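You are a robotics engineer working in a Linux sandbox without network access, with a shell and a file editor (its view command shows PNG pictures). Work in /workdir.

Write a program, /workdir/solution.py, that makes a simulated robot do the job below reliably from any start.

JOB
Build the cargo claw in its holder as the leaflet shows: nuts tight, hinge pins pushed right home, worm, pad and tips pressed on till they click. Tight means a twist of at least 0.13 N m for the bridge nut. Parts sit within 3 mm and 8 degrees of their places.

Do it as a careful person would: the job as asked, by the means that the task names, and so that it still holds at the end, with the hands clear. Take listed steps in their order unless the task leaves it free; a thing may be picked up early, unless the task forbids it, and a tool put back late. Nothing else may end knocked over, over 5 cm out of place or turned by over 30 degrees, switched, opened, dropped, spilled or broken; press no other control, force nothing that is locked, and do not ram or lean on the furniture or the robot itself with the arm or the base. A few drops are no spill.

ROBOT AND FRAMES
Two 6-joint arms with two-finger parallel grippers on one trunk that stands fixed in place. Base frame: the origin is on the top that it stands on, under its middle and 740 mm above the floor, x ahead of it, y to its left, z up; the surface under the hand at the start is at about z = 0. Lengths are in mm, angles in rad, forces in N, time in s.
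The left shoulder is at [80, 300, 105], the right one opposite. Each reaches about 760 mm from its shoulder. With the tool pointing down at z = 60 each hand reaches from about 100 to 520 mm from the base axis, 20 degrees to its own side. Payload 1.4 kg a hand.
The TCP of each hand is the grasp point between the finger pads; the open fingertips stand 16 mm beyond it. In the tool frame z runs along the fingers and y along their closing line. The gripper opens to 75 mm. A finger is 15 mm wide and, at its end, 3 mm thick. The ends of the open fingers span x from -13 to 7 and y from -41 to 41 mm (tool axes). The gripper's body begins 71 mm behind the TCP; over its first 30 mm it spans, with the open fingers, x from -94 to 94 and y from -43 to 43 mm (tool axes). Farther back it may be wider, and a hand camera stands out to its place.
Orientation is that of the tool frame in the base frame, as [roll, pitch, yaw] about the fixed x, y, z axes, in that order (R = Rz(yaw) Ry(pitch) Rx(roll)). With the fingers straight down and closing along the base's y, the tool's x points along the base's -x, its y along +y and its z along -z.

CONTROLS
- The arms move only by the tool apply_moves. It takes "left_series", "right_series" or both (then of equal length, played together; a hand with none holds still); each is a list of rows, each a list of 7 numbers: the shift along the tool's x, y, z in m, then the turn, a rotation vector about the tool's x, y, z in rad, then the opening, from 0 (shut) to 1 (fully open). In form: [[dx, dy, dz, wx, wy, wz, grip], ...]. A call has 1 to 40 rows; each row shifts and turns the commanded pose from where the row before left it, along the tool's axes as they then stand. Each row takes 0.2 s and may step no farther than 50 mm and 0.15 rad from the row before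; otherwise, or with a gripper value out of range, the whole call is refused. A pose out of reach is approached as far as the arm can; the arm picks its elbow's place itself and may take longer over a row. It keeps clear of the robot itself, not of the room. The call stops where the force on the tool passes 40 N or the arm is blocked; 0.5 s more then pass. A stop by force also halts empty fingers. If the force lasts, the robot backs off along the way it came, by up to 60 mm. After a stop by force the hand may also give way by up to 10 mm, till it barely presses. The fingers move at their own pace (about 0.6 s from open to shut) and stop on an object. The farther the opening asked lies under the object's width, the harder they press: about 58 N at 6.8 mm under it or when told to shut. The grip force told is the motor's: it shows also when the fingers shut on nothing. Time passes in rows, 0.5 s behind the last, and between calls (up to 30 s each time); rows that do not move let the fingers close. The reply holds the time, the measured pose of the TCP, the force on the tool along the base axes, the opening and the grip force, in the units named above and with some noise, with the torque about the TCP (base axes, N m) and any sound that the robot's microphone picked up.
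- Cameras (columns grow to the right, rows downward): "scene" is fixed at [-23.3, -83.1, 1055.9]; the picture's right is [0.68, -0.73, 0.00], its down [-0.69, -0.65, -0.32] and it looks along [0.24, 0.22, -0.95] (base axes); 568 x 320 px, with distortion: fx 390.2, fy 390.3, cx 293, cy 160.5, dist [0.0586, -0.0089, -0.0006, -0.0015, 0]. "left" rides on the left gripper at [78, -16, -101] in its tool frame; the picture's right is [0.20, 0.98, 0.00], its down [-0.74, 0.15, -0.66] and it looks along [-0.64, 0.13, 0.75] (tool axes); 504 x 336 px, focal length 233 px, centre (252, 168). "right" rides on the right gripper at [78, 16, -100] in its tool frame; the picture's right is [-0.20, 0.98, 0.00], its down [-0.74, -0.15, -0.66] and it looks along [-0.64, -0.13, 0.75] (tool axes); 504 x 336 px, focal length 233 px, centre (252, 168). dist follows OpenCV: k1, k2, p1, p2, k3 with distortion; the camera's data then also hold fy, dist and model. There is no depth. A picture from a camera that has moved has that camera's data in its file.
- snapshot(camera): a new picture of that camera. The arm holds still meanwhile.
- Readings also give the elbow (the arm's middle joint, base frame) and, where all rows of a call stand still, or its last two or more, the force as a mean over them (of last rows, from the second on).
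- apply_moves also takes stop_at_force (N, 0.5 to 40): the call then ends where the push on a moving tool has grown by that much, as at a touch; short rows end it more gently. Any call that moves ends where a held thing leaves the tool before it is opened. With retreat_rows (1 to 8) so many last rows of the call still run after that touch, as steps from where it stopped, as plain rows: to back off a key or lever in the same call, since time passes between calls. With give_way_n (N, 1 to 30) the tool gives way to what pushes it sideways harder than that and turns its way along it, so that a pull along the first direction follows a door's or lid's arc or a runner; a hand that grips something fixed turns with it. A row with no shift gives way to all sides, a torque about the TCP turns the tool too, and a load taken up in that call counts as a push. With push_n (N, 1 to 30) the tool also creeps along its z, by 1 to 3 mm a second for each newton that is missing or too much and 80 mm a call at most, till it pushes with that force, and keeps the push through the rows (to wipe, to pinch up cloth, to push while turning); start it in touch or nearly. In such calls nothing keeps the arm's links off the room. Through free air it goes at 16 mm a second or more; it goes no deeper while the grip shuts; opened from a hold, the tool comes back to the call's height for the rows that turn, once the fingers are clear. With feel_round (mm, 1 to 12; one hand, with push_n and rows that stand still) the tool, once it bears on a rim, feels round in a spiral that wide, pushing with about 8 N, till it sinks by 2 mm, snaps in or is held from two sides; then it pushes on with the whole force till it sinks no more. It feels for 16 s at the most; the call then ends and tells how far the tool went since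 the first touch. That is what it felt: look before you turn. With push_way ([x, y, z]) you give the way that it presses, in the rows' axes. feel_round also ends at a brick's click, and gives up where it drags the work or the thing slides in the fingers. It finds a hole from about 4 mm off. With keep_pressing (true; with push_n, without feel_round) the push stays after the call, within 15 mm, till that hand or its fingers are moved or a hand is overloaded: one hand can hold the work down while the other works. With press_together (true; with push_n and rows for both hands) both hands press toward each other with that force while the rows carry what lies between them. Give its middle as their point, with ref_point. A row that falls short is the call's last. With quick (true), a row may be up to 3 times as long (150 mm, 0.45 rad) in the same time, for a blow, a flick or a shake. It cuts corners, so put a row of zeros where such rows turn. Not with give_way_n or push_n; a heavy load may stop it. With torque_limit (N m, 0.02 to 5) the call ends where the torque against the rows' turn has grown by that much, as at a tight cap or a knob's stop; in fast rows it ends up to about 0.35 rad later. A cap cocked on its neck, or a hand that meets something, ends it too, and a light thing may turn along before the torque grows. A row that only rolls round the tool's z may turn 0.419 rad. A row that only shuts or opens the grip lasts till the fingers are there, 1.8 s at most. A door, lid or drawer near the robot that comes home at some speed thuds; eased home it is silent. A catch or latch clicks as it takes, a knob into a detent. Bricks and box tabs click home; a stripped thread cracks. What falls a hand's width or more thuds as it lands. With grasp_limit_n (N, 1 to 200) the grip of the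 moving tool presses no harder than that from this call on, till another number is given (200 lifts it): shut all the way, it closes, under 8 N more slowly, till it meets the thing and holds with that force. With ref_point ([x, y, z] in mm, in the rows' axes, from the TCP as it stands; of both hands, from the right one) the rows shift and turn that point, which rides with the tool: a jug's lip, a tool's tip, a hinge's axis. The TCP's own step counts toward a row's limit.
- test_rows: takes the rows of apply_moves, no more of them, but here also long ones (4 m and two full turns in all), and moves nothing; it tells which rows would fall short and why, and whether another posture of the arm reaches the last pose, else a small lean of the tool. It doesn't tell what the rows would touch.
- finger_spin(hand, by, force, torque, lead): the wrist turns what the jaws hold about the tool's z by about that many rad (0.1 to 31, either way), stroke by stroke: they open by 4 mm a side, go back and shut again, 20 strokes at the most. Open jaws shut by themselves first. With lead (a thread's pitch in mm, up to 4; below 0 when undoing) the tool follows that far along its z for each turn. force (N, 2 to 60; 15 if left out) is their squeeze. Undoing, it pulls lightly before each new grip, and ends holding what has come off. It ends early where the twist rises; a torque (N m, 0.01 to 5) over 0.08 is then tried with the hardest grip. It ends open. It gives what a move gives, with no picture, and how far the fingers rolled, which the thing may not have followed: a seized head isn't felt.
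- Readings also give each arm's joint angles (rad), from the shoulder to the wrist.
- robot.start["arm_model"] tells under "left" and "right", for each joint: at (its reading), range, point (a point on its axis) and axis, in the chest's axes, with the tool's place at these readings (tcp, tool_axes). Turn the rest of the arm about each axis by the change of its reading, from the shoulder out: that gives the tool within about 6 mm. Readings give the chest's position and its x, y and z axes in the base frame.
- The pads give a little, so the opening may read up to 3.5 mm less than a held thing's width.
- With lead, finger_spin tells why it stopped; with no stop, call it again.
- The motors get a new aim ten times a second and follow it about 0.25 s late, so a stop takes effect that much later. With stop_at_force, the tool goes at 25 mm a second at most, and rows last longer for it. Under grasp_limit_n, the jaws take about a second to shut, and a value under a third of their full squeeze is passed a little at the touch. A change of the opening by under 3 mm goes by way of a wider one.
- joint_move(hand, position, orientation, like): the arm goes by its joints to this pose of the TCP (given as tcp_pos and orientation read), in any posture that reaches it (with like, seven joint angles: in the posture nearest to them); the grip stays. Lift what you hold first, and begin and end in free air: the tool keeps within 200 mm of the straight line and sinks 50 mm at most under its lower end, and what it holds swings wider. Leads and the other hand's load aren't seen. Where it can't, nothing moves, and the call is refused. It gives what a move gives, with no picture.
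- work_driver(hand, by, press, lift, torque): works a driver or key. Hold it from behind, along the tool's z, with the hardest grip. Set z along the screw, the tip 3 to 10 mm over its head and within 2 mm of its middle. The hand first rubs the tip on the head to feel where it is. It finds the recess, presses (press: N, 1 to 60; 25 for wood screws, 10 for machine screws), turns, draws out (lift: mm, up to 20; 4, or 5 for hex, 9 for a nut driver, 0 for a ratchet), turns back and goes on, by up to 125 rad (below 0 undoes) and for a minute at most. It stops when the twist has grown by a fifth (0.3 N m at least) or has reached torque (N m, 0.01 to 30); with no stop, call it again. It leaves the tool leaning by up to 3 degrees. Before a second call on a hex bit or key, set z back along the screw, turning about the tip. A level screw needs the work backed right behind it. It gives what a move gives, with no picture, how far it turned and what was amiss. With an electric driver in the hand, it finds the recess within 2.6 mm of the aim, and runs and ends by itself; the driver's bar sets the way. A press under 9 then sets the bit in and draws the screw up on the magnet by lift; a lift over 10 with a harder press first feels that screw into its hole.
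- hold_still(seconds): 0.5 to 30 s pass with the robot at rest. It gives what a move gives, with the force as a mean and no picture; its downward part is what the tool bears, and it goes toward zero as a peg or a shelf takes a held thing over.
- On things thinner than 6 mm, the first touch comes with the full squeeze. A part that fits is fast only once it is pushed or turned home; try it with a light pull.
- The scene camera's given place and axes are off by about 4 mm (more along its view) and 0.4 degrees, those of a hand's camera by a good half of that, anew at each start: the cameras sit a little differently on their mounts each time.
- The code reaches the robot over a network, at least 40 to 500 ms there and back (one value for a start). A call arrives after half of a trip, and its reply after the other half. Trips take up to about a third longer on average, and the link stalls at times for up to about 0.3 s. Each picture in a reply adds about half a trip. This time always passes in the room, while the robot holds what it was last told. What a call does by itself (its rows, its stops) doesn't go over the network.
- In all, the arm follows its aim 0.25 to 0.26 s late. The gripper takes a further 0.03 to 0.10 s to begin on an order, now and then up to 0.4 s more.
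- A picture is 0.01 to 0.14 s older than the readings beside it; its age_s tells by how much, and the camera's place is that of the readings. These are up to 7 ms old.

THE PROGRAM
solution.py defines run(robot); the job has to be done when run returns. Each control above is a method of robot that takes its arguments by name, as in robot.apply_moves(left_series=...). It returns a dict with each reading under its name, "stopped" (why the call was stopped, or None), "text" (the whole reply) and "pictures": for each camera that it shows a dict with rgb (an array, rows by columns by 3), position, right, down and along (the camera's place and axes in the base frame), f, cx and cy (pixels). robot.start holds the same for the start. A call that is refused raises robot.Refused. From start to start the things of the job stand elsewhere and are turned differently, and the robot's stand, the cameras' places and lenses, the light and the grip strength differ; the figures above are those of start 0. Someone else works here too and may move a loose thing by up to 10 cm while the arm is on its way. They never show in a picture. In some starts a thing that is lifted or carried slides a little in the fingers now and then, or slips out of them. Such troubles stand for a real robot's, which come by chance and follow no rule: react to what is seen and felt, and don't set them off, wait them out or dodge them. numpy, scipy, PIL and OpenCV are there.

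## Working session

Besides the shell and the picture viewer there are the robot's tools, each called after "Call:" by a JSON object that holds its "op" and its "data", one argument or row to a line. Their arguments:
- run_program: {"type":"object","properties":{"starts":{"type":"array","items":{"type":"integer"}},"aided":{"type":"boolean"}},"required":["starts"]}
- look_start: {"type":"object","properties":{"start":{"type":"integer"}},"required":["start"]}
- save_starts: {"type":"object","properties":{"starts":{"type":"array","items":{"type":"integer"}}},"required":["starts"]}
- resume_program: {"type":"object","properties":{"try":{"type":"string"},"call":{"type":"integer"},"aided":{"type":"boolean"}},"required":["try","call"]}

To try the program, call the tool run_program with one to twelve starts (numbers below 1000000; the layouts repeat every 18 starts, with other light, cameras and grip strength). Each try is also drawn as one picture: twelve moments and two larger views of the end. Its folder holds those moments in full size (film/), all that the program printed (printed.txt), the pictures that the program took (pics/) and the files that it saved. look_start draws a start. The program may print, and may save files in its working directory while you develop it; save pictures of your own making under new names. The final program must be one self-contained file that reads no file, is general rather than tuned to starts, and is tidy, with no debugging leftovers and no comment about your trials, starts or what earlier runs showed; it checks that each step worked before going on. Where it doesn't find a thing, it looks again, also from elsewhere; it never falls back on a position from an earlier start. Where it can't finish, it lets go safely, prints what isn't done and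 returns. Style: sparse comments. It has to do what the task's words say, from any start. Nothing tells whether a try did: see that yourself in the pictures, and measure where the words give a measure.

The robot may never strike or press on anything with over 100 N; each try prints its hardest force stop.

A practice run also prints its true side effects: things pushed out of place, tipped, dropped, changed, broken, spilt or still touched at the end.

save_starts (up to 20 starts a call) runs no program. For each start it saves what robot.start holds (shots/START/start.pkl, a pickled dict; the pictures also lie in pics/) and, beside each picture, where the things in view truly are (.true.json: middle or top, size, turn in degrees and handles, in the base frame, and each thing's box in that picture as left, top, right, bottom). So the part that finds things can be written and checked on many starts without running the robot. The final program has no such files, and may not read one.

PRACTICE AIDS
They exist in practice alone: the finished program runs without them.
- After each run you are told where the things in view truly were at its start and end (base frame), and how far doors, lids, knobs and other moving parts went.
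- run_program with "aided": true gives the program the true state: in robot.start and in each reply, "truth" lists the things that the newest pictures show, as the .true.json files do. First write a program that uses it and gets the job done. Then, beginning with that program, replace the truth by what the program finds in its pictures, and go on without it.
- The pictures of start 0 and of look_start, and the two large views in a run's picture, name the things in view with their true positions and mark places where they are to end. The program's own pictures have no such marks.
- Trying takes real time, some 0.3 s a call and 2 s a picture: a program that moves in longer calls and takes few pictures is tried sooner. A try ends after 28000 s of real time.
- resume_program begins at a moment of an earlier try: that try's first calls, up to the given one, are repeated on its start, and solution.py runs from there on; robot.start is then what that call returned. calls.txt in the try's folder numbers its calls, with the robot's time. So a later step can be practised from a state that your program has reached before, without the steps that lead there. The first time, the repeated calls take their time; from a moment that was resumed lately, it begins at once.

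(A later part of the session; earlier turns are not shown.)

```bash
cd /workdir; cat src/e_parts.py; cat lg ov; ls runs | tail -15
```

```text
# ---------------------------------------------------------------- what the things look like

STUD, HINGE, PIN_HEAD = 26.92, (46.02, 0, 63.6), 24
CLEVISES = [turn_z(45 + 90 * k) for k in range(4)]
SLOTS = [shift(0, 58 * k - 87, 10) for k in range(4)]


def holder_solids():
    solids = [(box(-80, 80, -80, 80, 0, 10, 8.6), "plate"), (box(-51.55, 51.55, -51.55, 51.55, 10, 14.65, 4), "grey"),
              (box(-10.66, 10.66, -13.76, -10.91, 14.65, 34.65), "grey"),
              (box(-10.66, 10.66, 31.39, 33.17, 14.65, 34.65), "grey")]
    for s in (-1, 1):
        solids += [(rod(5.12, 14.65, 77, s * STUD), "post"),
                   (lathe((2.64, 77), (2.64, 96.65), (1.64, 98.65), x=s * STUD), "bright"),
                   (box(s * 10.66, s * 13.68, -13.76, 33.17, 14.65, 34.65), "grey")]
    cheek = [(32.97, 14.65), (58.77, 14.65), (58.77, 70.8), (55.92, 73.65), (35.82, 73.65), (32.97, 70.8)]
    for k, clevis in enumerate(CLEVISES):
        solids += placed(turn_z(90 * k), [(box(52.75, 61.31, -15.24, 15.24, 10, 19.3), "black")])
        solids += placed(clevis, [
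            (slab(cheek, 6.19, 12.85), "grey"), (slab(cheek, -12.85, -6.19), "grey"),
            (box(32.97, 58.77, -6.19, 6.19, 14.65, 51.6), "grey"), (box(56.9, 58.77, -6.19, 6.19, 51.6, 57.5), "grey"),
            (box(32.97, 35.7, -6.19, 6.19, 51.6, 57.5), "grey"),
            (slab(circle(5.08, HINGE[0], HINGE[2]), -12.9, -12), "brass"),
            (slab(circle(2.26, HINGE[0], HINGE[2]), -12.95, -12), "hole")])
    return solids


def servo_solids():
    body = [(box(-9.8, 9.8, -10.1, 30.3, z0, z1), m)
            for z0, z1, m in ((0, 9.25, "black"), (9.25, 26.15, "purple"), (26.15, 37.2, "black"))]
    flanges = [(box(-8.7, 8.7, y0, y1, 26.45, 29), "black") for y0, y1 in ((-17.35, -10.1), (30.3, 37.55))]
    return body + flanges + [(lathe((2.7, 37.2), (2.7, 43), (1.7, 44)), "brass")]


def bridge_solids():
    solids = [(rod(11.5, 0, 11.65), "blue"), (lathe((3.5, 11.65), (3.5, 17), (2.5, 18)), "steel"),
              (box(-STUD, STUD, -3.35, 3.35, 0, 11.2), "blue")]
    for x in (-STUD, STUD):
        solids += [(rod(6.35, 0, 11.45, x), "blue"), (rod(2.4, 10, 11.5, x), "hole")]
    return solids


def pin_solids():
    rims = [(4.2 + 1.5 * np.sin(a), 1.5 * np.sin(a) + 0.02, 1.5 - 1.5 * np.cos(a)) for a in rad(np.linspace(0, 90, 5))]
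    head = loft(*[(rect(-half, half, -half, half, r), z) for half, r, inset in rims for z in (inset - PIN_HEAD, -inset)])
    return placed(turn_y(90), [(head, "orange"), (lathe((2.1, 0), (2.1, 22), (1.1, 23.2)), "steel")])


def finger_solids():
    outlines = ([(-32.6, 8), (-9.6, 8), (-9.6, 24.9), (-30.6, 24.9)], [(-9.6, 0), (9.6, 0), (9.6, 24.9), (-9.6, 24.9)],
                [(-9.6, 24.9), (9.6, 24.9), (29.6, 58.3), (15.6, 58.3)],
                [(15.6, 58.3), (29.6, 58.3), (11.3, 91), (-2, 91), (-2, 88)])
    return [(slab(outline, -6.1, 6.1), "white") for outline in outlines] + [(box(0.8, 9, -4, 4, 91, 101), "white")]


def rack_solids():
    cheeks = [(box(-13.7, 13.7, side * 6.5, side * 12.2, 0, 14.75), "wood") for side in (-1, 1)]
    return [(box(-40, 40, -115, 115, 0, 10, 4), "wood")] + [s for slot in SLOTS for s in placed(slot, cheeks)]


WORM_SOLIDS = [(lathe((9.6, 0), (11.7, 4.2), (11.7, 17.8), (9.75, 21.4)), "cream"),
               (lathe((3.35, 21.4), (3.35, 30.5), (2.3, 32)), "steel")]
BUSH_SOLIDS = [(rod(7.65, 0, 10), "brass"), (rod(4.1, -0.05, 10.05), "hole")]
NUT_SOLIDS = [(rod(4.5, 0, 4.5), "mirror"), (rod(8.45, 4.5, 13.9), "mirror"), (rod(8.45, 13.9, 14), "bright"),
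              (rod(2.46, -0.05, 14.05), "hole")]
PAD_SOLIDS = [(lathe((10.8, 0), (11.05, 12.7), (8, 16)), "black")]
TIP_SOLIDS = [(loft((square(7.35), 0), (square(7.55), 16.3), (square(6.1), 20)), "red")]


def jaw_solids(side):
    """One jaw, with its pad at y = 0."""
    layers = [(rect(back, front, side * inner, side * outer), z) for z, back, front, inner, outer in (
        (14, -3.74, 5.95, -0.24, 2.62), (8, -11.36, 5.41, 0.06, 4.05), (0, -19.78, 5.47, 0.46, 5.46),
        (-11.92, -30.6, 5.57, 1.06, 7.45), (-49.72, -62, 5.86, 2.95, 23), (-70, -94, 5.9, 3, 23))]
    return [(loft(a, b), "jaw") for a, b in zip(layers, layers[1:])]


JAWS = {side: Shape(jaw_solids(side)) for side in (-1, 1)}
PALM = Shape([(box(-90, 14, -43, 43, -100, -56), "jaw")])
HAND_BODY = surface([
    (box(-94, 6, -43, 43, -84, -70), "jaw"), (rod(33, -205, -78, -44), "jaw"),
    (box(70, 102, -33, 33, -125, -93), "jaw"), (box(-16, 80, -22, 22, -138, -116), "jaw")], 10)
JAW_POINTS = {side: np.vstack([surface(JAWS[side].solids, 4.5), box(-3, 5.9, 0, 2.6 * side, 15.9, 16)]) for side in JAWS}
PINCH = np.array([0.5, 0, 10])
TABLE = 0.6


def hand_points(width):
    return np.vstack([HAND_BODY] + [JAW_POINTS[s] + [0, s * width / 2, 0] for s in JAWS])


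def pointing(heading, lean):
    """A tool that points down with its jaws' slopes toward heading, and leans that way."""
    return turn_z(heading) @ turn_y(180 - lean)


def grips(width, points, headings=(0,), cost=0.0):
    """Tool poses in a part's frame, each with the part's width there and a cost."""
    return [(shift(*point) @ pointing(heading, lean) @ shift(*-PINCH), width,
             cost + 0.2 * k + ((lean - 10) / 35) ** 2 + (max(lean - 28, 0) / 12) ** 2)
            for k, point in enumerate(points) for heading in headings for lean in range(-45, 51, 5)]


def side_grips(width, points, headings=(0,), slant=0):
    """Grips from the side and from below, for a part that has fallen over; shallow, to clear the table."""
    depth = lambda lean: shift(*-PINCH) @ shift(z=-2 - 3 * abs(np.sin(rad(2 * lean))))
    return [(shift(*point) @ turn_y(slant) @ pointing(heading, lean) @ depth(lean), width, 8 + 0.5 * k)
            for k, point in enumerate(points) for heading in headings for lean in range(45, 316, 10)]


def folds(n, turn=turn_z):
    return [turn(360 * k / n) for k in range(n)]


def resting(T, points):
    """A pose moved up or down until the lowest of some points is on the table."""
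    return moved(T, UP * (TABLE - apply(T, points)[:, 2].min()))


class Kind:
    """A sort of thing: its shape and leading tints, the turns that leave it the same, and its grips."""

    def __init__(self, name, solids, key, turns, holds=(), count=1, headings=range(0, 360, 20), side=turn_y(90)):
        self.name, self.shape, self.key, self.count = name, Shape(solids), tint_set(key), count
        self.turns, self.round = np.array(turns), len(turns) > 4
        self.middle = (self.shape.V.min(0) + self.shape.V.max(0)) / 2
        self.radius = norm(self.shape.V - self.middle, axis=1).max()
        self.upright, self.side = (resting(np.eye(4), self.shape.V) if holds else np.eye(4)), resting(side, self.shape.V)
        self.period = 360 / len([turn for turn in turns if turn[2, 2] > 0.99])
        self.rests = [turn_z(heading) @ self.upright for heading in headings if heading < self.period]
        if holds:
            self.grips, self.widths, self.costs = (np.array(column) for column in zip(*filter(self.fits, holds)))
            self.points = surface(solids, 4)

    def fits(self, hold):
        """Whether the hand touches the part with its pads alone, there and on its way in."""
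        T, width, _ = hold
        places = (T, width + 2), (T, width + 8), (T @ shift(z=-7), width + 4), (T @ shift(z=-14), width + 4)
        return all(self.shape.distances(apply(U, hand_points(gap)), 1.0).min() > 0 for U, gap in places)

    def stands(self, T):
        return (T @ self.turns)[:, 2, 2].max() > 0.985

    def stood(self, T):
        """The pose on the table into which a part settles that is nearly upright at T."""
        T = T @ self.turns[(T @ self.turns)[:, 2, 2].argmax()]
        level = turn_z(yaw_of(T)) @ self.upright
        return moved(level, (apply(T, self.middle) - apply(level, self.middle)) * [1, 1, 0])

    def about_middle(self, mm, deg):
        """Covariance of a pose that is unsure in every way that shows."""
        A = adjoint(shift(*self.middle))
        return A @ spread(mm, [deg, deg, 0.01 if self.round else deg]) @ A.T


HOLDER = Kind("holder", holder_solids(), "dark", folds(1), headings=range(-40, 41, 10))
RACK = Kind("rack", rack_solids(), "wood brass", folds(2), headings=range(0, 180, 10))
SERVO = Kind("servo", servo_solids(), "dark purple", folds(1),
             grips(20, [(0, y, 34) for y in (10, 15, 5, 0, 20)], (90, 270)) + grips(40.6, [(0, 10.1, 38.8)], (0, 180), 2.5)
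             + side_grips(40.6, [(0, 10.1, 13), (0, 10.1, 7), (-4, 10.1, 37), (4, 10.1, 37)], (0, 180))
             + side_grips(20, [(0, 22, 28), (0, -2, 28), (0, 10, 8)], (90, 270)))
WORM = Kind("worm", WORM_SOLIDS, "light", folds(24), grips(23.4, [(0, 0, 13), (0, 0, 17)]) + side_grips(23.4, [(0, 0, 13)]))
BUSH = Kind("bush", BUSH_SOLIDS, "brass", folds(24), grips(15.6, [(0, 0, 9.5)]) + side_grips(15.6, [(0, 0, 7)]))
BRIDGE = Kind("bridge", bridge_solids(), "blue", folds(2),
              grips(23.2, [(0, 0, 9.8)]) + grips(66.7, [(0, 0, 9.8)], (90,), 5)
              + side_grips(23.2, [(0, 0, 7)]) + side_grips(66.7, [(0, 0, 7)], (90,)), side=turn_x(90))
NUT = Kind("nut", NUT_SOLIDS, "light", folds(24), grips(17, [(0, 0, 12)]) + side_grips(17, [(0, 0, 10)]), 2)
PAD = Kind("pad", PAD_SOLIDS, "dark", folds(24), grips(22, [(0, 0, 10)]) + side_grips(22, [(0, 0, 9)]))
FINGER = Kind("finger", finger_solids(), "light", folds(1),
              grips(12, [(11, 0, 42), (17, 0, 51), (21, 0, 60), (15, 0, 71), (9, 0, 82)], (0, 180))
              + side_grips(12.2, [(16.5, 0, 69), (12.5, 0, 76)], (90, 270), -30)
              + side_grips(14, [(9.5, 0, 39), (14, 0, 45.5)], (90, 270), 34), 4, headings=(), side=turn_x(90))
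PIN = Kind("pin", pin_solids(), "orange", folds(4, turn_x), grips(11.8, [(x, 0, 3.8) for x in (-14, -18, -21)], (0, 180)), 4)
TIP = Kind("tip", TIP_SOLIDS, "red", folds(4), grips(15, [(0, 0, 11)]) + side_grips(15, [(0, 0, 11)]), 4)
PARTS = [SERVO, WORM, BUSH, BRIDGE, NUT, PAD, FINGER, PIN, TIP]
#!/bin/bash
# lg run from [n] [extra-exclude]
f=$(ls -d runs/$1)/log.txt
sed -n "/$2/,\$p" $f | grep -v -E "^search|^  travel${4:+|$4}" | sed -E "s/np.float64//g; s/array//g; s/([0-9]\.[0-9])[0-9]+/\1/g; s/[][(),']/ /g; s/ +/ /g; s/-0\. /0 /g; s/([0-9])\. /\1 /g" | cut -c1-${W:-170} | head -${3:-60}
#!/bin/bash
for d in runs/$1; do echo "=== ${d##*start}"; grep -E "^MOVE|^SETBACK|^END|^SURVEY|^FAILED|^CRASH|CAPPED|DESYNC|^DROP|^FOUND|^RECOV|^PINS|^POKE|^TIGHTEN|NOTE|parent moved" $d/log.txt | grep -v -E "for drop|heard: (a )?(snap|click)${2:+|$2}" | sed -E "s/np.float64//g; s/array//g; s/([0-9]\.[0-9])[0-9]+/\1/g; s/[][(),']/ /g; s/ +/ /g; s/-0\. /0 /g; s/([0-9])\. /\1 /g" | sed -E 's/(lean [0-9]+).*/\1/; s/^(RECOVERED [0-9]+ [a-z]+).*/\1/' | cut -c1-${W:-125}; done
018_start5
018_start7
018_start9
019_start0
019_start1
019_start11
019_start13
019_start15
019_start2
019_start3
019_start4
019_start5
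019_start6
019_start7
019_start9
```

```bash
cd /workdir; cat src/a_math.py src/b_solid.py src/c_fit.py
```

```text
import contextlib
import itertools
import re
from collections import defaultdict, namedtuple
from functools import cached_property

import cv2
import numpy as np
from numpy.linalg import inv, norm
from scipy.ndimage import distance_transform_edt
from scipy.sparse.csgraph import dijkstra
from scipy.spatial import ConvexHull
from scipy.spatial.transform import Rotation

cv2.setNumThreads(1)
rad = np.radians
UP = np.array([0.0, 0.0, 1.0])


# ---------------------------------------------------------------- frames

def skew(v):
    return np.array([[0, -v[2], v[1]], [v[2], 0, -v[0]], [-v[1], v[0], 0]], float)


def rot(v):
    t = norm(v)
    if t < 1e-12:
        return np.eye(3)
    K = skew(np.asarray(v) / t)
    return np.eye(3) + np.sin(t) * K + (1 - np.cos(t)) * K @ K


def rotvec(R):
    w = np.array([R[2, 1] - R[1, 2], R[0, 2] - R[2, 0], R[1, 0] - R[0, 1]]) / 2
    s, c = norm(w), (R[0, 0] + R[1, 1] + R[2, 2] - 1) / 2
    if c < -0.95:
        return Rotation.from_matrix(R).as_rotvec()
    return w if s < 1e-9 else w * np.arctan2(s, c) / s


def frame(R, p=(0, 0, 0)):
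    T = np.zeros(np.broadcast_shapes(np.shape(R)[:-2], np.shape(p)[:-1]) + (4, 4))
    T[..., :3, :3], T[..., :3, 3], T[..., 3, 3] = R, p, 1
    return T


def shift(x=0, y=0, z=0):
    return frame(np.eye(3), (x, y, z))


def spin(axis, a):
    """Rotations about a coordinate axis, for one angle or many."""
    R, i, j = np.zeros(np.shape(a) + (3, 3)), (axis + 1) % 3, (axis + 2) % 3
    R[..., axis, axis] = 1
    R[..., i, i] = R[..., j, j] = np.cos(a)
    R[..., j, i], R[..., i, j] = np.sin(a), -np.sin(a)
    return R


def turn_x(deg):
    return frame(spin(0, rad(deg)))


def turn_y(deg):
    return frame(spin(1, rad(deg)))


def turn_z(deg):
    return frame(spin(2, rad(deg)))


def moved(T, d):
    return frame(T[..., :3, :3], T[..., :3, 3] + d)


def apply(T, X):
    X = np.asarray(X, float)
    return X @ np.swapaxes(T[..., :3, :3], -1, -2) + (T[..., :3, 3] if X.ndim == 1 else T[..., None, :3, 3])


def twist(x):
    return frame(rot(x[3:]), x[:3])


def untwist(T):
    return np.concatenate([T[:3, 3], rotvec(T[:3, :3])])


def adjoint(T):
    A = np.zeros((6, 6))
    A[:3, :3] = A[3:, 3:] = T[:3, :3]
    A[:3, 3:] = skew(T[:3, 3]) @ T[:3, :3]
    return A


def spread(mm, deg):
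    """Covariance of a pose from its spreads along and about its own axes."""
    return np.diag(np.r_[np.ones(3) * mm, rad(np.ones(3) * deg)] ** 2)


def yaw_of(T):
    return np.degrees(np.arctan2(T[1, 0], T[0, 0]))


def wrap(deg, period=360):
    return (deg + period / 2) % period - period / 2


def unit(v):
    return np.asarray(v, float) / max(norm(v), 1e-12)


def angle(a, b):
    return np.degrees(np.arccos(np.clip(unit(a) @ unit(b), -1, 1)))
# ---------------------------------------------------------------- shapes made of convex solids

# Mean and spread of each tint in log brightness, red over blue and green over both, with the table as reference.
TINTS = {
    "table": ((4.92, -0.24, 0.024), (0.17, 0.035, 0.015)), "dark": ((4.05, -0.12, 0), (0.33, 0.08, 0.04)),
    "light": ((5.15, -0.04, 0.01), (0.25, 0.06, 0.02)), "blue": ((4.5, -0.95, -0.02), (0.4, 0.28, 0.07)),
    "purple": ((4.25, -0.43, -0.33), (0.3, 0.12, 0.13)), "red": ((4.4, 0.8, -0.35), (0.25, 0.25, 0.08)),
    "orange": ((4.55, 1.2, 0.12), (0.4, 0.35, 0.1)), "brass": ((4.65, 0.55, 0.07), (0.35, 0.13, 0.05)),
    "wood": ((4.75, 0.3, 0.06), (0.2, 0.08, 0.025)), "other": ((4.6, 0.3, 0.3), (0.6, 0.9, 0.5)),
}
# Typical colour of each material, whether its brightness can be relied on, and the tints that it may show.
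MATERIALS = {
    "table": ((118, 138, 153), 1, "table"), "plate": ((165, 163, 163), 0, "light"), "grey": ((72, 73, 76), 1, "dark"),
    "black": ((42, 42, 43), 1, "dark"), "hole": ((22, 22, 24), 1, "dark blue brass"), "jaw": ((48, 48, 48), 1, "dark"),
    "steel": ((170, 172, 175), 0, "light table"), "post": ((95, 98, 103), 0, "dark light"),
    "brass": ((130, 100, 50), 0, "brass wood"), "red": ((140, 38, 32), 1, "red"),
    "orange": ((170, 82, 14), 1, "orange"), "blue": ((45, 85, 160), 1, "blue"),
    "purple": ((75, 35, 115), 1, "purple"), "cream": ((160, 155, 140), 0, "light"),
    "white": ((160, 159, 153), 0, "light"), "wood": ((140, 112, 75), 0, "wood brass"),
    "bright": ((215, 215, 215), 1, "light"), "mirror": ((130, 145, 158), 0, "table light dark"),
}
MATERIAL = {name: k for k, name in enumerate(MATERIALS)}
CHANNELS = np.array([[1 / 3, 1 / 3, 1 / 3], [0.6, 0, -0.6], [-0.35, 0.7, -0.35]], np.float32)
COLOUR = np.array([colour for colour, _, _ in MATERIALS.values()]) @ CHANNELS.T
STEADY = np.array([steady for _, steady, _ in MATERIALS.values()], bool)


def tint_set(names):
    return np.array([tint in names.split() for tint in TINTS])


SHOWS = np.array([tint_set(names) for _, _, names in MATERIALS.values()])


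def loft(*layers):
    """Vertices of a convex solid from (outline, height) layers."""
    return np.vstack([np.c_[outline, np.full(len(outline), z)] for outline, z in layers])


def circle(r, x=0, y=0, n=24):
    a = np.arange(n) * 2 * np.pi / n
    return np.c_[x + 1.003 * r * np.cos(a), y + 1.003 * r * np.sin(a)]


def rect(x0, x1, y0, y1, r=0):
    if not r:
        return np.array([[x0, y0], [x1, y0], [x1, y1], [x0, y1]], float)
    corners = ((x1 - r, y1 - r), (x0 + r, y1 - r), (x0 + r, y0 + r), (x1 - r, y0 + r))
    return np.array([[x + r * np.cos(a), y + r * np.sin(a)] for k, (x, y) in enumerate(corners)
                     for a in rad(90 * k + np.linspace(0, 90, 5))])


def box(x0, x1, y0, y1, z0, z1, r=0):
    return loft((rect(x0, x1, y0, y1, r), z0), (rect(x0, x1, y0, y1, r), z1))


def rod(r, z0, z1, x=0, y=0):
    return loft((circle(r, x, y), z0), (circle(r, x, y), z1))


def slab(outline, y0, y1):
    """An outline in the x-z plane, drawn out along y."""
    return loft((np.array(outline, float), y0), (np.array(outline, float), y1))[:, [0, 2, 1]]


def placed(T, solids):
    return [(apply(T, V), material) for V, material in solids]


class Shape:
    """A union of convex solids, with the edges that a camera can see of it."""

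    def __init__(self, solids):
        self.solids = solids
        self.V = np.vstack([V for V, _ in solids])
        self.material = np.array([MATERIAL[m] for _, m in solids])
        planes, ends, normals, owner, first = [], [], [], [], 0
        for k, (V, _) in enumerate(solids):
            hull = ConvexHull(V)
            eq = hull.equations
            planes.append(eq[np.unique(eq.round(4) + 0.0, axis=0, return_index=True)[1]])
            for a, b in zip(*np.nonzero(hull.neighbors > np.arange(len(eq))[:, None])):
                pair = eq[[a, hull.neighbors[a, b]], :3]
                if pair[0] @ pair[1] < 0.99999:
                    ends.append(np.delete(hull.simplices[a], b) + first)
                    normals.append(pair)
                    owner.append(k)
            first += len(V)
        self.ends, self.normals, self.owner = np.array(ends), np.array(normals), np.array(owner)
        self.sharp = (self.normals[:, 0] * self.normals[:, 1]).sum(1) < 0.88
        self.count = np.array([len(p) for p in planes])
        self.first = np.cumsum(self.count) - self.count
        self.planes = np.vstack(planes)
        self.low = np.array([V.min(0) for V, _ in solids])
        self.high = np.array([V.max(0) for V, _ in solids])
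        self.middle = (self.low + self.high) / 2
        self.radius = norm(self.high - self.low, axis=1) / 2

    def _faces_of(self, body):
        n = self.count[body]
        starts = np.cumsum(n) - n
        return np.arange(n.sum()) + np.repeat(self.first[body] - starts, n), n, starts

    def cast(self, T, rays):
        """Depth, solid and normal of the first hits of camera rays; T places the shape in the camera."""
        eye, D = -T[:3, :3].T @ T[:3, 3], rays @ T[:3, :3]
        C = self.middle - eye
        reach = np.sqrt(np.maximum((C * C).sum(1) - self.radius ** 2, 0))
        reach[reach == 0] = -np.inf
        ray, body = np.nonzero((D / norm(D, axis=1)[:, None]) @ C.T > reach)
        depth, solid, normal = np.full(len(D), np.inf), np.zeros(len(D), int), np.zeros((len(D), 3))
        if not len(ray):
            return depth, solid, normal
        face, n, starts = self._faces_of(body)
        slope = np.einsum("ij,ij->i", self.planes[face, :3], np.repeat(D[ray], n, axis=0)) + 1e-12
        t = -(self.planes[:, :3] @ eye + self.planes[:, 3])[face] / slope
        enter = np.where(slope < 0, t, -np.inf)
        near = np.maximum.reduceat(enter, starts)
        far = np.minimum.reduceat(np.where(slope > 0, t, np.inf), starts)
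        entry = np.maximum.reduceat(np.where(enter == np.repeat(near, n), face, 0), starts)
        hit = np.flatnonzero((near < far) & (near > 5))
        hit = hit[np.argsort(-near[hit])]
        depth[ray[hit]], solid[ray[hit]] = near[hit], body[hit]
        normal[ray[hit]] = self.planes[entry[hit], :3] @ T[:3, :3].T
        return depth, solid, normal

    def distances(self, X, limit=20.0):
        """Signed distances of points from the shape (never overestimated), up to limit."""
        least = np.full(len(X), limit)
        near = np.flatnonzero(((X > self.low.min(0) - limit) & (X < self.high.max(0) + limit)).all(1))
        outside = norm(np.maximum(np.maximum(self.low - X[near, None], X[near, None] - self.high), 0), axis=2)
        point, body = np.nonzero(outside < limit)
        if len(point):
            face, n, starts = self._faces_of(body)
            d = np.einsum("ij,ij->i", self.planes[face, :3], np.repeat(X[near[point]], n, axis=0)) + self.planes[face, 3]
            d = np.maximum.reduceat(d, starts)
            np.minimum.at(least, near[point], np.where(d > 0, np.maximum(d, outside[point, body]), d))
        return least

    def edge_points(self, T, focal, step):
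        """Edge numbers and fractions of points about step pixels apart on edges that face the camera."""
        eye = -T[:3, :3].T @ T[:3, 3]
        A, B = self.V[self.ends[:, 0]], self.V[self.ends[:, 1]]
        front = np.einsum("ekj,ej->ek", self.normals, eye - A) > 0
        edge = np.flatnonzero((front[:, 0] != front[:, 1]) | (front[:, 0] & self.sharp))
        view = (A[edge] + B[edge]) / 2 - eye
        length = focal * norm(np.cross(B[edge] - A[edge], view), axis=1) / (view * view).sum(1)
        n = np.floor(np.minimum(length / step, 200) + edge * 0.618 % 1).astype(int)
        k = np.arange(n.sum()) - np.repeat(np.cumsum(n) - n, n)
        return np.repeat(edge, n), (k + 0.5) / np.repeat(n, n)


def lathe(*layers, x=0, y=0):
    """A convex body of revolution from (radius, height) pairs."""
    return loft(*[(circle(r, x, y), z) for r, z in layers])


def square(half):
    return rect(-half, half, -half, half)


def surface(solids, step):
    """Points about step apart on the surfaces of solids."""
    points = [V for V, _ in solids]
    for V, _ in solids:
        for a, b, c in V[ConvexHull(V).simplices]:
            n = int(1.5 * max(norm(a - b), norm(b - c), norm(c - a)) / step) + 1
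            i, j = np.triu_indices(n + 1)
            points.append(a + np.outer(i / n, b - a) + np.outer(1 - j / n, c - a))
    X = np.vstack(points)
    return X[np.unique(np.round(X / step), axis=0, return_index=True)[1]]
# ---------------------------------------------------------------- fitting shapes to pictures

class Picture:
    """One picture of a hand camera, with its colour gradients."""

    def __init__(self, data):
        self.rgb = np.asarray(data["rgb"], np.uint8)
        self.f = float(data["f"])
        self.centre = np.array([data["cx"], data["cy"]], float) - 0.5
        self.size = np.array(self.rgb.shape[1::-1])
        self.smooth = cv2.GaussianBlur(self.rgb.astype(np.float32) @ CHANNELS.T, (0, 0), 0.6)
        gain = (110 / (cv2.blur(self.smooth[..., 0], (9, 9)) + 30))[..., None] ** 0.6 / 32
        self.gx = cv2.Scharr(self.smooth, -1, 1, 0) * gain
        self.gy = cv2.Scharr(self.smooth, -1, 0, 1) * gain
        self.floor = max(1.2, 1.6 * float(np.median(norm(self.gx[::3, ::3], axis=2))))

    def project(self, X):
        return self.f * X[..., :2] / np.maximum(X[..., 2:], 1e-3) + self.centre

    def rays(self, uv):
        return np.concatenate([(uv - self.centre) / self.f, np.ones(np.shape(uv)[:-1] + (1,))], -1)

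    def inside(self, uv, margin=3):
        return ((uv > margin) & (uv < self.size - 1 - margin)).all(-1)

    @cached_property
    def direction_maps(self):
        """Evidence of an edge across each of eight directions."""
        xx, xy, yy = (np.einsum("ijk,ijk->ij", *pair) for pair in itertools.combinations_with_replacement((self.gx, self.gy), 2))
        turns = np.arange(8, dtype=np.float32) * np.float32(np.pi / 4)
        across = [np.sqrt(abs(xx + yy + (xx - yy) * np.cos(a) + 2 * xy * np.sin(a)) / 2) for a in turns]
        excess = [np.maximum(across[k] - across[k - 4] - 0.5 * self.floor, 0) for k in range(8)]
        return [cv2.GaussianBlur(s / (s + 5), (0, 0), 1.0) for s in excess]

    @cached_property
    def tints(self):
        """The tint number of each pixel. The table is the bluest of the large light areas."""
        rgb = cv2.GaussianBlur(self.rgb.astype(np.float32), (0, 0), 0.7)
        sample = rgb[::4, ::4][rgb[::4, ::4, 1] > min(75, rgb[::4, ::4, 1].mean())] + 1
        warmth = np.log(sample[:, 0] / sample[:, 2])
        mode = np.percentile(warmth, 8, method="nearest")
        for _ in range(3):
            near = abs(warmth - mode) < 0.05
            mode = warmth[near].mean()
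        rgb *= np.float32(MATERIALS["table"][0] / np.median(sample[near], axis=0))
        r, g, b = cv2.split(np.log(rgb + 12))
        traits = (r + g + b) / 3, r - b, g - (r + b) / 2
        return np.argmin([np.log(1 + sum(((t - m) / s) ** 2 for t, m, s in zip(traits, mean, sd)) / 5)
                          + float(np.log(sd).sum()) / 4 for mean, sd in TINTS.values()], axis=0)

    def spacing(self, thing, T):
        """Pixels between the points of a thing's outline."""
        return float(np.clip(thing.radius * self.f / norm(apply(T, thing.middle)) / 25, 1.3, 3))

    def window(self, X, most=900):
        """An even grid of pixels over some points and their surroundings."""
        uv = self.project(X)
        rim = 4 + 0.1 * np.ptp(uv, axis=0).max()
        low, high = (np.clip(end, 0, self.size).astype(int) for end in (uv.min(0) - rim, uv.max(0) + rim + 1))
        step = int(np.sqrt(np.prod(high - low) / most)) + 1
        return np.moveaxis(np.mgrid[low[0]:high[0]:step, low[1]:high[1]:step], 0, -1)


def grown(mask, by):
    """A mask widened by so many pixels, or narrowed if by is below zero."""
    change = cv2.dilate if by > 0 else cv2.erode
    return change(mask.astype(np.uint8), np.ones((2 * abs(by) + 1,) * 2, np.uint8)) > 0


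def first_hits(items, rays):
    """Depth, item number, solid, material and normal of what camera rays meet among (shape, pose) items."""
    n = len(rays)
    depth, item, solid = np.full(n, np.inf), np.full(n, -1), np.zeros(n, int)
    material, normal = np.zeros(n, int), np.zeros((n, 3))
    for k, (shape, T) in enumerate(items):
        d, s, nrm = shape.cast(T, rays)
        m = d < depth
        depth[m], item[m], solid[m], material[m], normal[m] = d[m], k, s[m], shape.material[s[m]], nrm[m]
    return depth, item, solid, material, normal


class Outline:
    """The visible edge points of a shape at a pose, and the edges that the picture has near them."""

    def __init__(self, pic, shape, T, others=(), step=2.5):
        self.pic = pic
        edge, t = shape.edge_points(T, pic.f, step)
        A, B = shape.V[shape.ends[edge, 0]], shape.V[shape.ends[edge, 1]]
        X = A + (B - A) * t[:, None]
        P = apply(T, X)
        uv = pic.project(P)
        d = pic.project(apply(T, X + (B - A) * 0.01)) - uv
        n = np.c_[-d[:, 1], d[:, 0]] / (norm(d, axis=1)[:, None] + 1e-12)
        keep = np.flatnonzero(pic.inside(uv) & (P[:, 2] > 20))
        edge, t, X, P, uv, n = (a[keep] for a in (edge, t, X, P, uv, n))
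        hits = first_hits([(shape, T), *others], pic.rays(np.vstack([uv - 0.5 * n, uv + 0.5 * n])))
        depth, item, solid, material, normal = (a.reshape(2, len(uv), *a.shape[1:]) for a in hits)
        z = P[:, 2]
        own = (item == 0) & (solid == shape.owner[edge]) & (depth < z * 1.04)
        hidden = ((depth < z * 0.985) & ~own).any(0)
        depth = np.minimum(depth, 1e4)
        crease = (normal[0] * normal[1]).sum(1) < 0.85
        differs = material[0] != material[1]
        seen = own.any(0) & ~hidden & (differs | crease | (abs(depth[0] - depth[1]) > 0.05 * z))
        self.edge, self.t, self.X, self.uv, self.n = (a[seen] for a in (edge, t, X, uv, n))
        material = material[:, seen]
        self.rim = (item[0] != item[1])[seen]
        self.weight = np.where(differs[seen], 1.0, 0.6)
        self.change = COLOUR[material[1]] - COLOUR[material[0]]
        sure = np.where(STEADY[material].all(0), 25, 75)
        self.change[abs(self.change[:, 0]) < sure, 0] = 0
        self.change[norm(self.change, axis=1) < 18] = 0

    def __len__(self):
        return len(self.X)

    def best_shifts(self, reach, count=1):
        """Whole-pixel shifts that lay the outline best on the picture's edges, with their scores."""
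        maps, total = self.pic.direction_maps, np.zeros((2 * reach + 1,) * 2, np.float32)
        maps = [cv2.copyMakeBorder(m, *[reach] * 4, cv2.BORDER_CONSTANT, value=0.1) for m in maps]
        way = np.round(np.arctan2(self.n[:, 1], self.n[:, 0]) * 8 / np.pi).astype(int) % 8
        for (u, v), k, w in zip(np.round(self.uv).astype(int), way, self.weight):
            total += np.float32(w) * maps[k][v:v + 2 * reach + 1, u:u + 2 * reach + 1]
        peaks = np.argwhere(total >= cv2.dilate(total, np.ones((7, 7), np.uint8)))
        peaks = peaks[np.argsort(-total[peaks[:, 0], peaks[:, 1]])[:count]]
        return [(np.array([u, v]) - reach, total[v, u] / self.weight.sum()) for v, u in peaks]

    def search(self, reach):
        """Finds the edge candidates along each normal."""
        pic, s = self.pic, np.arange(-reach, reach + 0.1, 0.5)
        at = (self.uv[:, None] + self.n[:, None] * s[None, :, None]).astype(np.float32)
        gx, gy = (cv2.remap(g, at, None, cv2.INTER_CUBIC, borderMode=cv2.BORDER_CONSTANT) for g in (pic.gx, pic.gy))
        nx, ny = self.n[:, :1, None], self.n[:, 1:, None]
        g = gx * nx + gy * ny
        size, stray = norm(g, axis=2), norm(gy * nx - gx * ny, axis=2)
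        e = self.change / (norm(self.change, axis=1)[:, None] + 1e-9)
        g[self.change[:, 0] == 0, :, 0] *= 0.25
        agree = np.einsum("ijk,ik->ij", g, e) / (norm(g, axis=2) + 1e-9)
        gate = np.where(self.change.any(1)[:, None], np.clip((agree + 0.3) / 0.7, 0.03, 1), 1)
        left, mid, right = size[:, :-2], size[:, 1:-1], size[:, 2:]
        strength = np.maximum(mid - 0.8 * stray[:, 1:-1] - 0.7 * pic.floor, 0)
        strength = strength / (strength + 4) * gate[:, 1:-1] * ((mid >= left) & (mid > right))
        offset = s[1:-1] + 0.25 * (left - right) / np.minimum(left - 2 * mid + right, -1e-6)
        top = np.argsort(-strength, axis=1)[:, :4]
        self.strength = np.take_along_axis(strength, top, 1)
        self.offset = np.clip(np.take_along_axis(offset, top, 1), -reach, reach)

    def match(self, T, sigma):
        """Residuals, their weights and their derivatives by a twist of the shape."""
        P = apply(T, self.X)
        gap = self.offset - ((self.pic.project(P) - self.uv) * self.n).sum(1)[:, None]
        like = self.strength * np.exp(-0.5 * (gap / sigma) ** 2)
        share = like / (like.sum(1)[:, None] + 0.12)
        w = share.sum(1)
        residual = (share * gap).sum(1) / (w + 1e-9)
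        g = np.c_[self.n, -(self.n * P[:, :2]).sum(1) / P[:, 2]] * (self.pic.f / P[:, 2:]) @ T[:3, :3]
        return residual, w * self.weight, np.c_[g, np.cross(self.X, g)]


class Fit:
    """A shape's pose in the camera, refined from a prior (T0, cov) by the picture's edges."""

    def __init__(self, pic, shape, T0, cov, others=(), start=None, rounds=(3.0, 1.5), step=2.5, noise=0.8):
        prior = inv(cov)
        self.T = T0 if start is None else start
        self.score, self.count, self.info, self.surprise = 0.0, 0, np.zeros((6, 6)), 0.0
        for wide in rounds:
            line = self.line = Outline(pic, shape, self.T, others, step)
            if len(line) < 6:
                self.score = 0.0
                return
            line.search(2 * wide + 1)
            for sigma in np.geomspace(wide, max(0.7, wide / 2.5), 6):
                r, w, J = line.match(self.T, sigma)
                self.info = J.T @ (J * w[:, None]) / noise ** 2
                pull = J.T @ (w * r) / noise ** 2 - prior @ untwist(inv(T0) @ self.T)
                self.T = self.T @ twist(np.linalg.solve(self.info + prior, pull))
            self.residual, self.w, _ = line.match(self.T, 0.7)
            self.score, self.count = self.w.sum() / line.weight.sum(), len(line)
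        off = untwist(inv(T0) @ self.T)
        self.surprise = float(np.sqrt(off @ prior @ off))
        self.cov = inv(self.info + prior)


def search_fit(pic, shape, T0, cov, others=(), reach=20, tries=2, step=2.5):
    """Like Fit, but first slides the outline over the picture by up to reach pixels."""
    line = Outline(pic, shape, T0, others, 1.6 * step)
    if len(line) < 6:
        return Fit(pic, shape, T0, cov, others, step=step)
    line.search(2)
    J = line.match(T0, 1)[2]
    gain = np.linalg.solve(J.T @ J + inv(cov), J.T @ line.n)
    fits, shifts = [], line.best_shifts(int(reach), tries)
    for d, score in shifts:
        if score > 0.8 * shifts[0][1]:
            fits.append(Fit(pic, shape, T0, cov, others, T0 @ twist(gain @ d), (4.0, 2.5, 1.3), step))
    return max(fits, key=lambda f: f.score - 0.01 * f.surprise)
```

```bash
cd /workdir; ./ov '019_start[07]'; ./ov '019_start1[15]'
```

```text
=== 0
SURVEY 157.0 right left -485.0 975.0 {}
MOVE 157 servo left 6.2 158 50 23 -> 327 131 27 lean 25
MOVE 209 worm left 2.5 207 -105 17 -> 327 131 52 lean 15
MOVE 264 finger left 5.7 391 436 60 -> 126 5 1 lean 0
MOVE 311 finger left 2.7 127 4 51 -> 294 163 52 lean 10
MOVE 360 finger left 3.4 350 266 60 -> 294 98 52 lean 5
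MOVE 412 finger left 2.7 364 323 60 -> 359 163 52 lean 20
MOVE 465 finger left 2.3 377 379 60 -> 359 98 52 lean 20
MOVE 513 pin left 6.3 230 322 6 -> 125 105 6 lean 25
MOVE 564 pin left 2.7 124 104 6 -> 368 154 64 lean 10
SETBACK 636 the pin cannot be reached
FOUND 684 pin 0.8 True 154.3 363.2 6.3 0 0 1 0.8 0.4 0 true 153 364 6 yaw -63.0 z 0.0 12.0 
SETBACK 684 the pin cannot be reached
FOUND 734 pin 0.8 True 154.1 363.2 6.3 0 0 1 0.8 0.4 0 true 153 364 6 yaw -63.0 z 0.0 12.0 
SETBACK 734 the pin cannot be reached
FOUND 784 pin 0.8 True 154.4 362.8 6.3 0 0 1 0.9 0.4 0 true 153 364 6 yaw -63.0 z 0.0 12.0 
SETBACK 784 the pin cannot be reached
FOUND 834 pin 0.8 True 154.0 363.2 6.3 0 0 1 0.8 0.4 0 true 153 364 6 yaw -63.0 z 0.0 12.0 
SETBACK 834 the pin cannot be reached
FOUND 883 pin 0.8 True 154.3 362.9 6.3 0 0 1 0.8 0.4 0 true 153 364 6 yaw -63.0 z 0.0 12.0 
SETBACK 883 the pin cannot be reached
FOUND 933 pin 0.8 True 154.4 362.9 6.3 0 0 1 0.9 0.4 0 true 153 364 6 yaw -63.0 z 0.0 12.0 
SETBACK 933 the pin cannot be reached
CAPPED
END 932.9 110 cpu 212 rss 272
=== 7
SURVEY 235.4 right left -685.0 835.0 {}
MOVE 245 servo right 6.5 322 -207 23 -> 328 -65 27 lean 25
MOVE 285 worm right 2.6 183 -147 17 -> 328 -65 52 lean 15
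MOVE 337 finger left 7.4 375 157 60 -> 126 -114 1 lean 0
MOVE 366 finger left 2.7 123 -111 51 -> 296 -32 52 lean 25
MOVE 413 finger left 5.7 357 212 61 -> 126 -116 1 lean 15
MOVE 466 finger right 3.0 126 -113 51 -> 295 -97 52 lean 20
MOVE 514 finger left 3.6 338 268 60 -> 360 -98 52 lean 35
MOVE 570 finger right 3.2 394 102 60 -> 361 -33 52 lean 30
MOVE 613 pin left 7.0 253 302 6 -> 165 -75 6 lean 5
MOVE 653 pin right 3.7 162 -79 6 -> 370 -42 64 lean 5
 NOTE right heard: thud 
 NOTE right stopped right hand : the held thing left the tool; the commanded pose is now the measured one 
SETBACK 677 the pin slipped out
FOUND 846 pin 0.8 True 453.4 26.0 6.3 0 0 1 0.5 -0.8 0 true 449 26 6 yaw -54.0 z 0.0 12.0 
MOVE 869 pin right 5.2 148 174 6 -> 165 -75 6 lean 30
SETBACK 890 the pin cannot be seated as it is held
FOUND 932 pin 0.7 True 124.3 104.0 6.3 0 0 1 -1 0.0 0 true 121 99 6 yaw 89.0 z 0.0 12.0 
MOVE 932 pin right 4.8 139 10 6 -> 370 -42 64 lean 15
CAPPED
END 931.7 134 cpu 173 rss 283
=== 11
SURVEY 159.3 left right -685.0 755.0 {}
MOVE 166 servo left 7.9 176 -165 23 -> 326 -65 27 lean 30
MOVE 264 worm right 3.0 547 -474 17 -> 326 -66 52 lean 20
SETBACK 269 the worm is not where it was
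FOUND 294 worm 0.7 True 624.5 -532.6 16.6 0 0 1 0.7 -0.6 0 true 628 -534 16 yaw 119.0 z 0.0 32.0 
MOVE 294 worm right 5.1 625 -533 17 -> 325 -65 52 lean 40
MOVE 358 finger left 6.8 380 158 60 -> 245 266 1 lean 10
MOVE 387 finger left 3.0 244 265 51 -> 293 -32 52 lean 20
MOVE 429 finger left 5.5 380 216 61 -> 126 -76 1 lean 15
MOVE 479 finger right 2.8 123 -74 51 -> 293 -98 52 lean 20
MOVE 521 finger right 3.6 379 100 60 -> 358 -33 52 lean 35
MOVE 566 finger left 3.6 381 274 61 -> 358 -98 52 lean 35
MOVE 603 pin left 5.9 145 191 6 -> 125 -55 6 lean 10
 NOTE left stopped in row 1 left hand : the held thing left the tool; the commanded pose is now the measured one 
SETBACK 633 the arm was stopped on its way
SETBACK 633 the pin slipped out
FOUND 661 pin 0.7 True 160.4 195.3 6.3 0 0 1 1 -0.0 0 true 159 191 6 yaw -28.0 z 0.0 12.0 
MOVE 677 pin left 6.1 160 195 6 -> 125 -55 6 lean 20
MOVE 720 pin right 2.7 128 -57 6 -> 284 -88 64 lean 5
MOVE 763 pin right 5.1 111 144 6 -> 367 -42 64 lean 15
SETBACK 783 the pin cannot be seated as it is held
FOUND 826 pin 0.8 True 146.1 146.1 6.3 0 0 1 -0.8 0.5 0 true 145 142 6 yaw 59.0 z 0.0 12.0 
MOVE 826 pin right 6.0 146 146 6 -> 367 -42 64 lean 25
MOVE 884 pin right 3.1 259 122 6 -> 349 -106 64 lean 30
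CAPPED
END 930.3 138 cpu 156 rss 264
=== 15
SURVEY 117.0 right left -605.0 565.0 {}
MOVE 117 servo right 6.6 408 -209 23 -> 327 -67 27 lean 25
MOVE 177 worm right 2.6 176 -151 17 -> 327 -67 52 lean 15
MOVE 241 finger left 8.2 432 183 60 -> 126 -94 1 lean 5
MOVE 278 finger left 2.7 128 -96 51 -> 294 -35 52 lean 25
MOVE 332 finger left 4.9 410 238 60 -> 125 4 1 lean 20
MOVE 390 finger right 2.6 127 5 51 -> 294 -100 52 lean 20
MOVE 448 finger right 5.2 453 129 60 -> 359 -35 52 lean 40
MOVE 527 finger left 3.6 388 291 60 -> 359 -100 52 lean 35
MOVE 575 pin left 9.9 169 253 6 -> 125 105 6 lean 30
MOVE 632 pin right 3.9 125 104 6 -> 368 -44 64 lean 10
MOVE 717 pin left 6.1 146 194 6 -> 125 5 6 lean 5
MOVE 774 pin right 2.5 126 7 6 -> 285 -91 64 lean 0
MOVE 829 pin right 3.5 284 175 6 -> 350 -109 64 lean 35
CAPPED
END 931.6 120 cpu 114 rss 256
```

```bash
cd /workdir; ./lg 019_start15 "^MOVE 829" 150 "nudge|advance"; ls runs/019_start15
```

```text
MOVE 829 pin right 3.5 284 175 6 -> 350 -109 64 lean 35 -21 0 3.8 0 0 18.9 
 #102 pin:0.8/0.8 
 #103 pin:0.7/1.1 
 closing -0.0 -1.6 0.1 0.3 0.4 0.1 true 283 174 6 yaw -88.0 z 0.0 12.0 
 closed 10.9 50.8 -0.1 2.7 2 
 #104 pin:0.7/2.0 -15.2 -0.0 14.2 
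 carry 1.2 0.4 -0.3 2.1 0.7 -0.1 -0.2 53.2 10.1 0 0 20.2 
 #105 pin:0.7/2.2 holder:0.5/5.3! -15.4 0.0 14.4 
 #106 pin:0.7/1.4 holder:0.5/6.0! -15.6 0.0 14.4 
 align -2.6 -1.5 27.8 0 0 0.1 -0.0 -0.1 0.5 -1.5 -1 -0.8 
 align -1.1 0.6 24.9 0 0 0.5 -0.6 0.2 -0.0 0.3 0.4 -0.8 
 align -0.1 -0.0 25.6 0 0 0.9 -0.6 0.0 -0.2 -0.4 -0.3 -0.6 
 aligned 873 0 -0.1 -0.0 25.6 true 331 -130 60 yaw -45.0 z 53.0 67.0 
 pressed False -0.1 -3.0 22.5 -1.6 -2 0 False
 pressed False 0.0 -5.6 25.3 -4.5 -4.6 -1.9 False
 #107 pin:0.7/1.5 holder:0.5/6.2! -15.4 -0.1 14.0 
 bearing -0.1 -5.4 25.7 1.1 1.8 2.4 9.6 22.3 121.1 true 333 -125 58 yaw -44.0 z 52.0 65.0 
 learnt -0.5 -3.2 23.2 
 align -0.5 -3.2 23.2 0.2 -0.5 0.1 -0.7 0.2 -0.0 -4.5 -4.6 -1.9 
 #108 pin:0.7/1.2 holder:0.5/7.0! -15.6 -0.1 14.3 
 align 0.3 -0.0 26.0 0.2 -0.5 0.9 -0.3 0.2 -0.2 1.3 0.5 -0.1 
 aligned 879 1 0.3 -0.0 26.0 true 330 -127 61 yaw -44.0 z 54.0 67.0 
 pressed False 0.8 -4.1 22.5 -1.4 -2.4 -1.1 False
 pressed False 1.3 -5.9 24.5 -5.6 -3.9 -0.7 False
 #109 pin:0.7/1.4 holder:0.5/6.8! -15.5 -0.2 14.2 
 bearing 1.1 -5.9 24.6 1.0 1.7 1.8 9.2 23.6 201.4 true 333 -124 57 yaw -44.0 z 50.0 64.0 
 learnt 0.7 -3.8 23.2 
 align 0.7 -3.8 23.2 0 -1 0.1 -0.5 0.3 -0.2 -5.6 -3.9 -0.7 
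 #110 pin:0.7/1.3 holder:0.5/7.6! -15.3 -0.2 14.0 
 align -0.4 -1.5 25.2 0 -1 0.8 0 0.4 0.1 0.7 0.7 -0.1 
 aligned 886 2 -0.4 -1.5 25.2 true 330 -126 58 yaw -45.0 z 51.0 65.0 
 pressed False 0.3 -5.5 23.0 -2.6 -2.2 -0.6 False
 pressed False 0.5 -6.3 23.5 -4.3 -3.8 -0.6 False
 #111 pin:0.7/1.2 holder:0.5/6.6! -15.3 -0.2 13.9 
 bearing 0.5 -6.3 23.5 0.9 1.6 1.4 9.6 26.1 257.8 true 333 -124 55 yaw -44.0 z 48.0 62.0 
 learnt 0.3 -4.7 23.1 
 align 0.3 -4.7 23.1 1.2 -0.5 0.0 -0.2 0.5 -0.0 -4.3 -3.8 -0.6 
 #112 pin:0.7/1.3 holder:0.5/7.3! -15.0 -0.2 13.5 
 align 0.7 -1.5 25.5 1 -0.5 0.7 -0.1 0.2 0.5 0.7 0.1 -0.4 
 align 0.9 -1.4 25.4 1 -0.5 0.8 -0.1 0.3 0.2 1 0.7 -0.3 
 aligned 896 3 0.9 -1.4 25.4 true 329 -125 57 yaw -45.0 z 51.0 64.0 
 pressed False 1.4 -3.9 22.2 -2 -1.6 -0.6 False
 pressed False 2.1 -6.3 24.7 -5.4 -3.9 -1.6 False
 #113 pin:0.7/0.8 holder:0.5/6.7! -14.9 -0.3 13.6 
 bearing 2.1 -6.5 24.7 0.9 1.7 1.6 10.2 26.5 260.2 true 332 -123 55 yaw -45.0 z 49.0 62.0 
 learnt 1.5 -4.3 23.2 
 align 1.5 -4.3 23.2 1.2 1.5 0.2 -0.2 0.1 0.1 -5.4 -3.9 -1.6 
 #114 pin:0.7/1.2 holder:0.4/7.3! -14.8 -0.3 13.3 
 align 0.3 1.1 26.8 1.2 -1.7 0.7 0.1 0.7 0.5 1 0.3 -0.5 
 align 1.1 0.0 26.2 1.2 -1.7 0.8 0.0 0.4 0.3 -0.2 0.9 -0.1 
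 aligned 905 4 1.1 0.0 26.2 true 328 -127 60 yaw -45.0 z 53.0 67.0 
 pressed False 0.6 -3.0 21.9 -2 -1.5 0.7 False
 pressed False 0.9 -5.7 24.8 -5.6 -4.4 -1.2 False
 #115 pin:0.7/1.4 holder:0.5/6.9! -14.7 -0.3 13.4 
 bearing 0.8 -6.0 24.8 0.9 1.7 1.6 9 26.9 278.4 true 332 -124 56 yaw -45.0 z 49.0 62.0 
 learnt 0.4 -3.8 23.2 
 align 0.4 -3.8 23.2 1.2 -1.7 0.3 0.2 0.5 0.3 -5.6 -4.4 -1.2 
 #116 pin:0.7/1.4 holder:0.4/7.6! -14.6 -0.3 13.2 
 align 0.9 -1.1 25.6 1 -2 0.9 0.4 0.4 0.5 0.7 1.3 -0.7 
 aligned 912 5 0.9 -1.1 25.6 true 329 -125 57 yaw -45.0 z 50.0 64.0 
 pressed False 0.3 -4.6 22.7 -2 -2.3 -0.2 False
 pressed False 0.9 -5.7 23.7 -3.3 -3 -1.8 False
 #117 pin:0.7/0.9 holder:0.5/7.3! -14.6 -0.3 13.2 
 bearing 0.8 -5.6 23.7 0.9 1.5 1.3 8.5 29.5 342.1 true 332 -123 54 yaw -45.0 z 48.0 61.0 
 learnt 0.6 -4.2 23.1 
 #118 pin:0.7/2.5 holder:0.5/5.8! -14.8 -0.1 13.8 
 align 0.8 -2.2 28.2 0.2 -2.7 0.9 0.2 -0.4 0.1 -1.4 -0.5 -0.4 
 #119 pin:0.7/1.6 holder:0.5/7.0! -14.5 -0.1 13.3 
 align 0.1 -4.1 27.1 0.2 -2.7 0.4 0.7 -0.3 0.2 -0.8 -1.1 -0.5 
 align 0.9 -3.0 25.6 0.2 -2.7 0.9 0.3 -0.1 0.0 -1.1 -0.7 0.1 
 aligned 930 6 0.9 -3.0 25.6 true 330 -127 55 yaw -45.0 z 49.0 62.0 
 pressed False 1.8 -6.3 23.3 -2.3 -2.5 0.4 False
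CAPPED
END 931.6 120 cpu 114 rss 256
bench.pkl
bench102.pkl
bench127.pkl
bench182.pkl
bench243.pkl
bench285.pkl
bench319.pkl
bench380.pkl
bench445.pkl
calls.txt
end.pkl
film
film.png
log.txt
mine
pics
printed.txt
rec.pkl
solution.py
start.pkl
```

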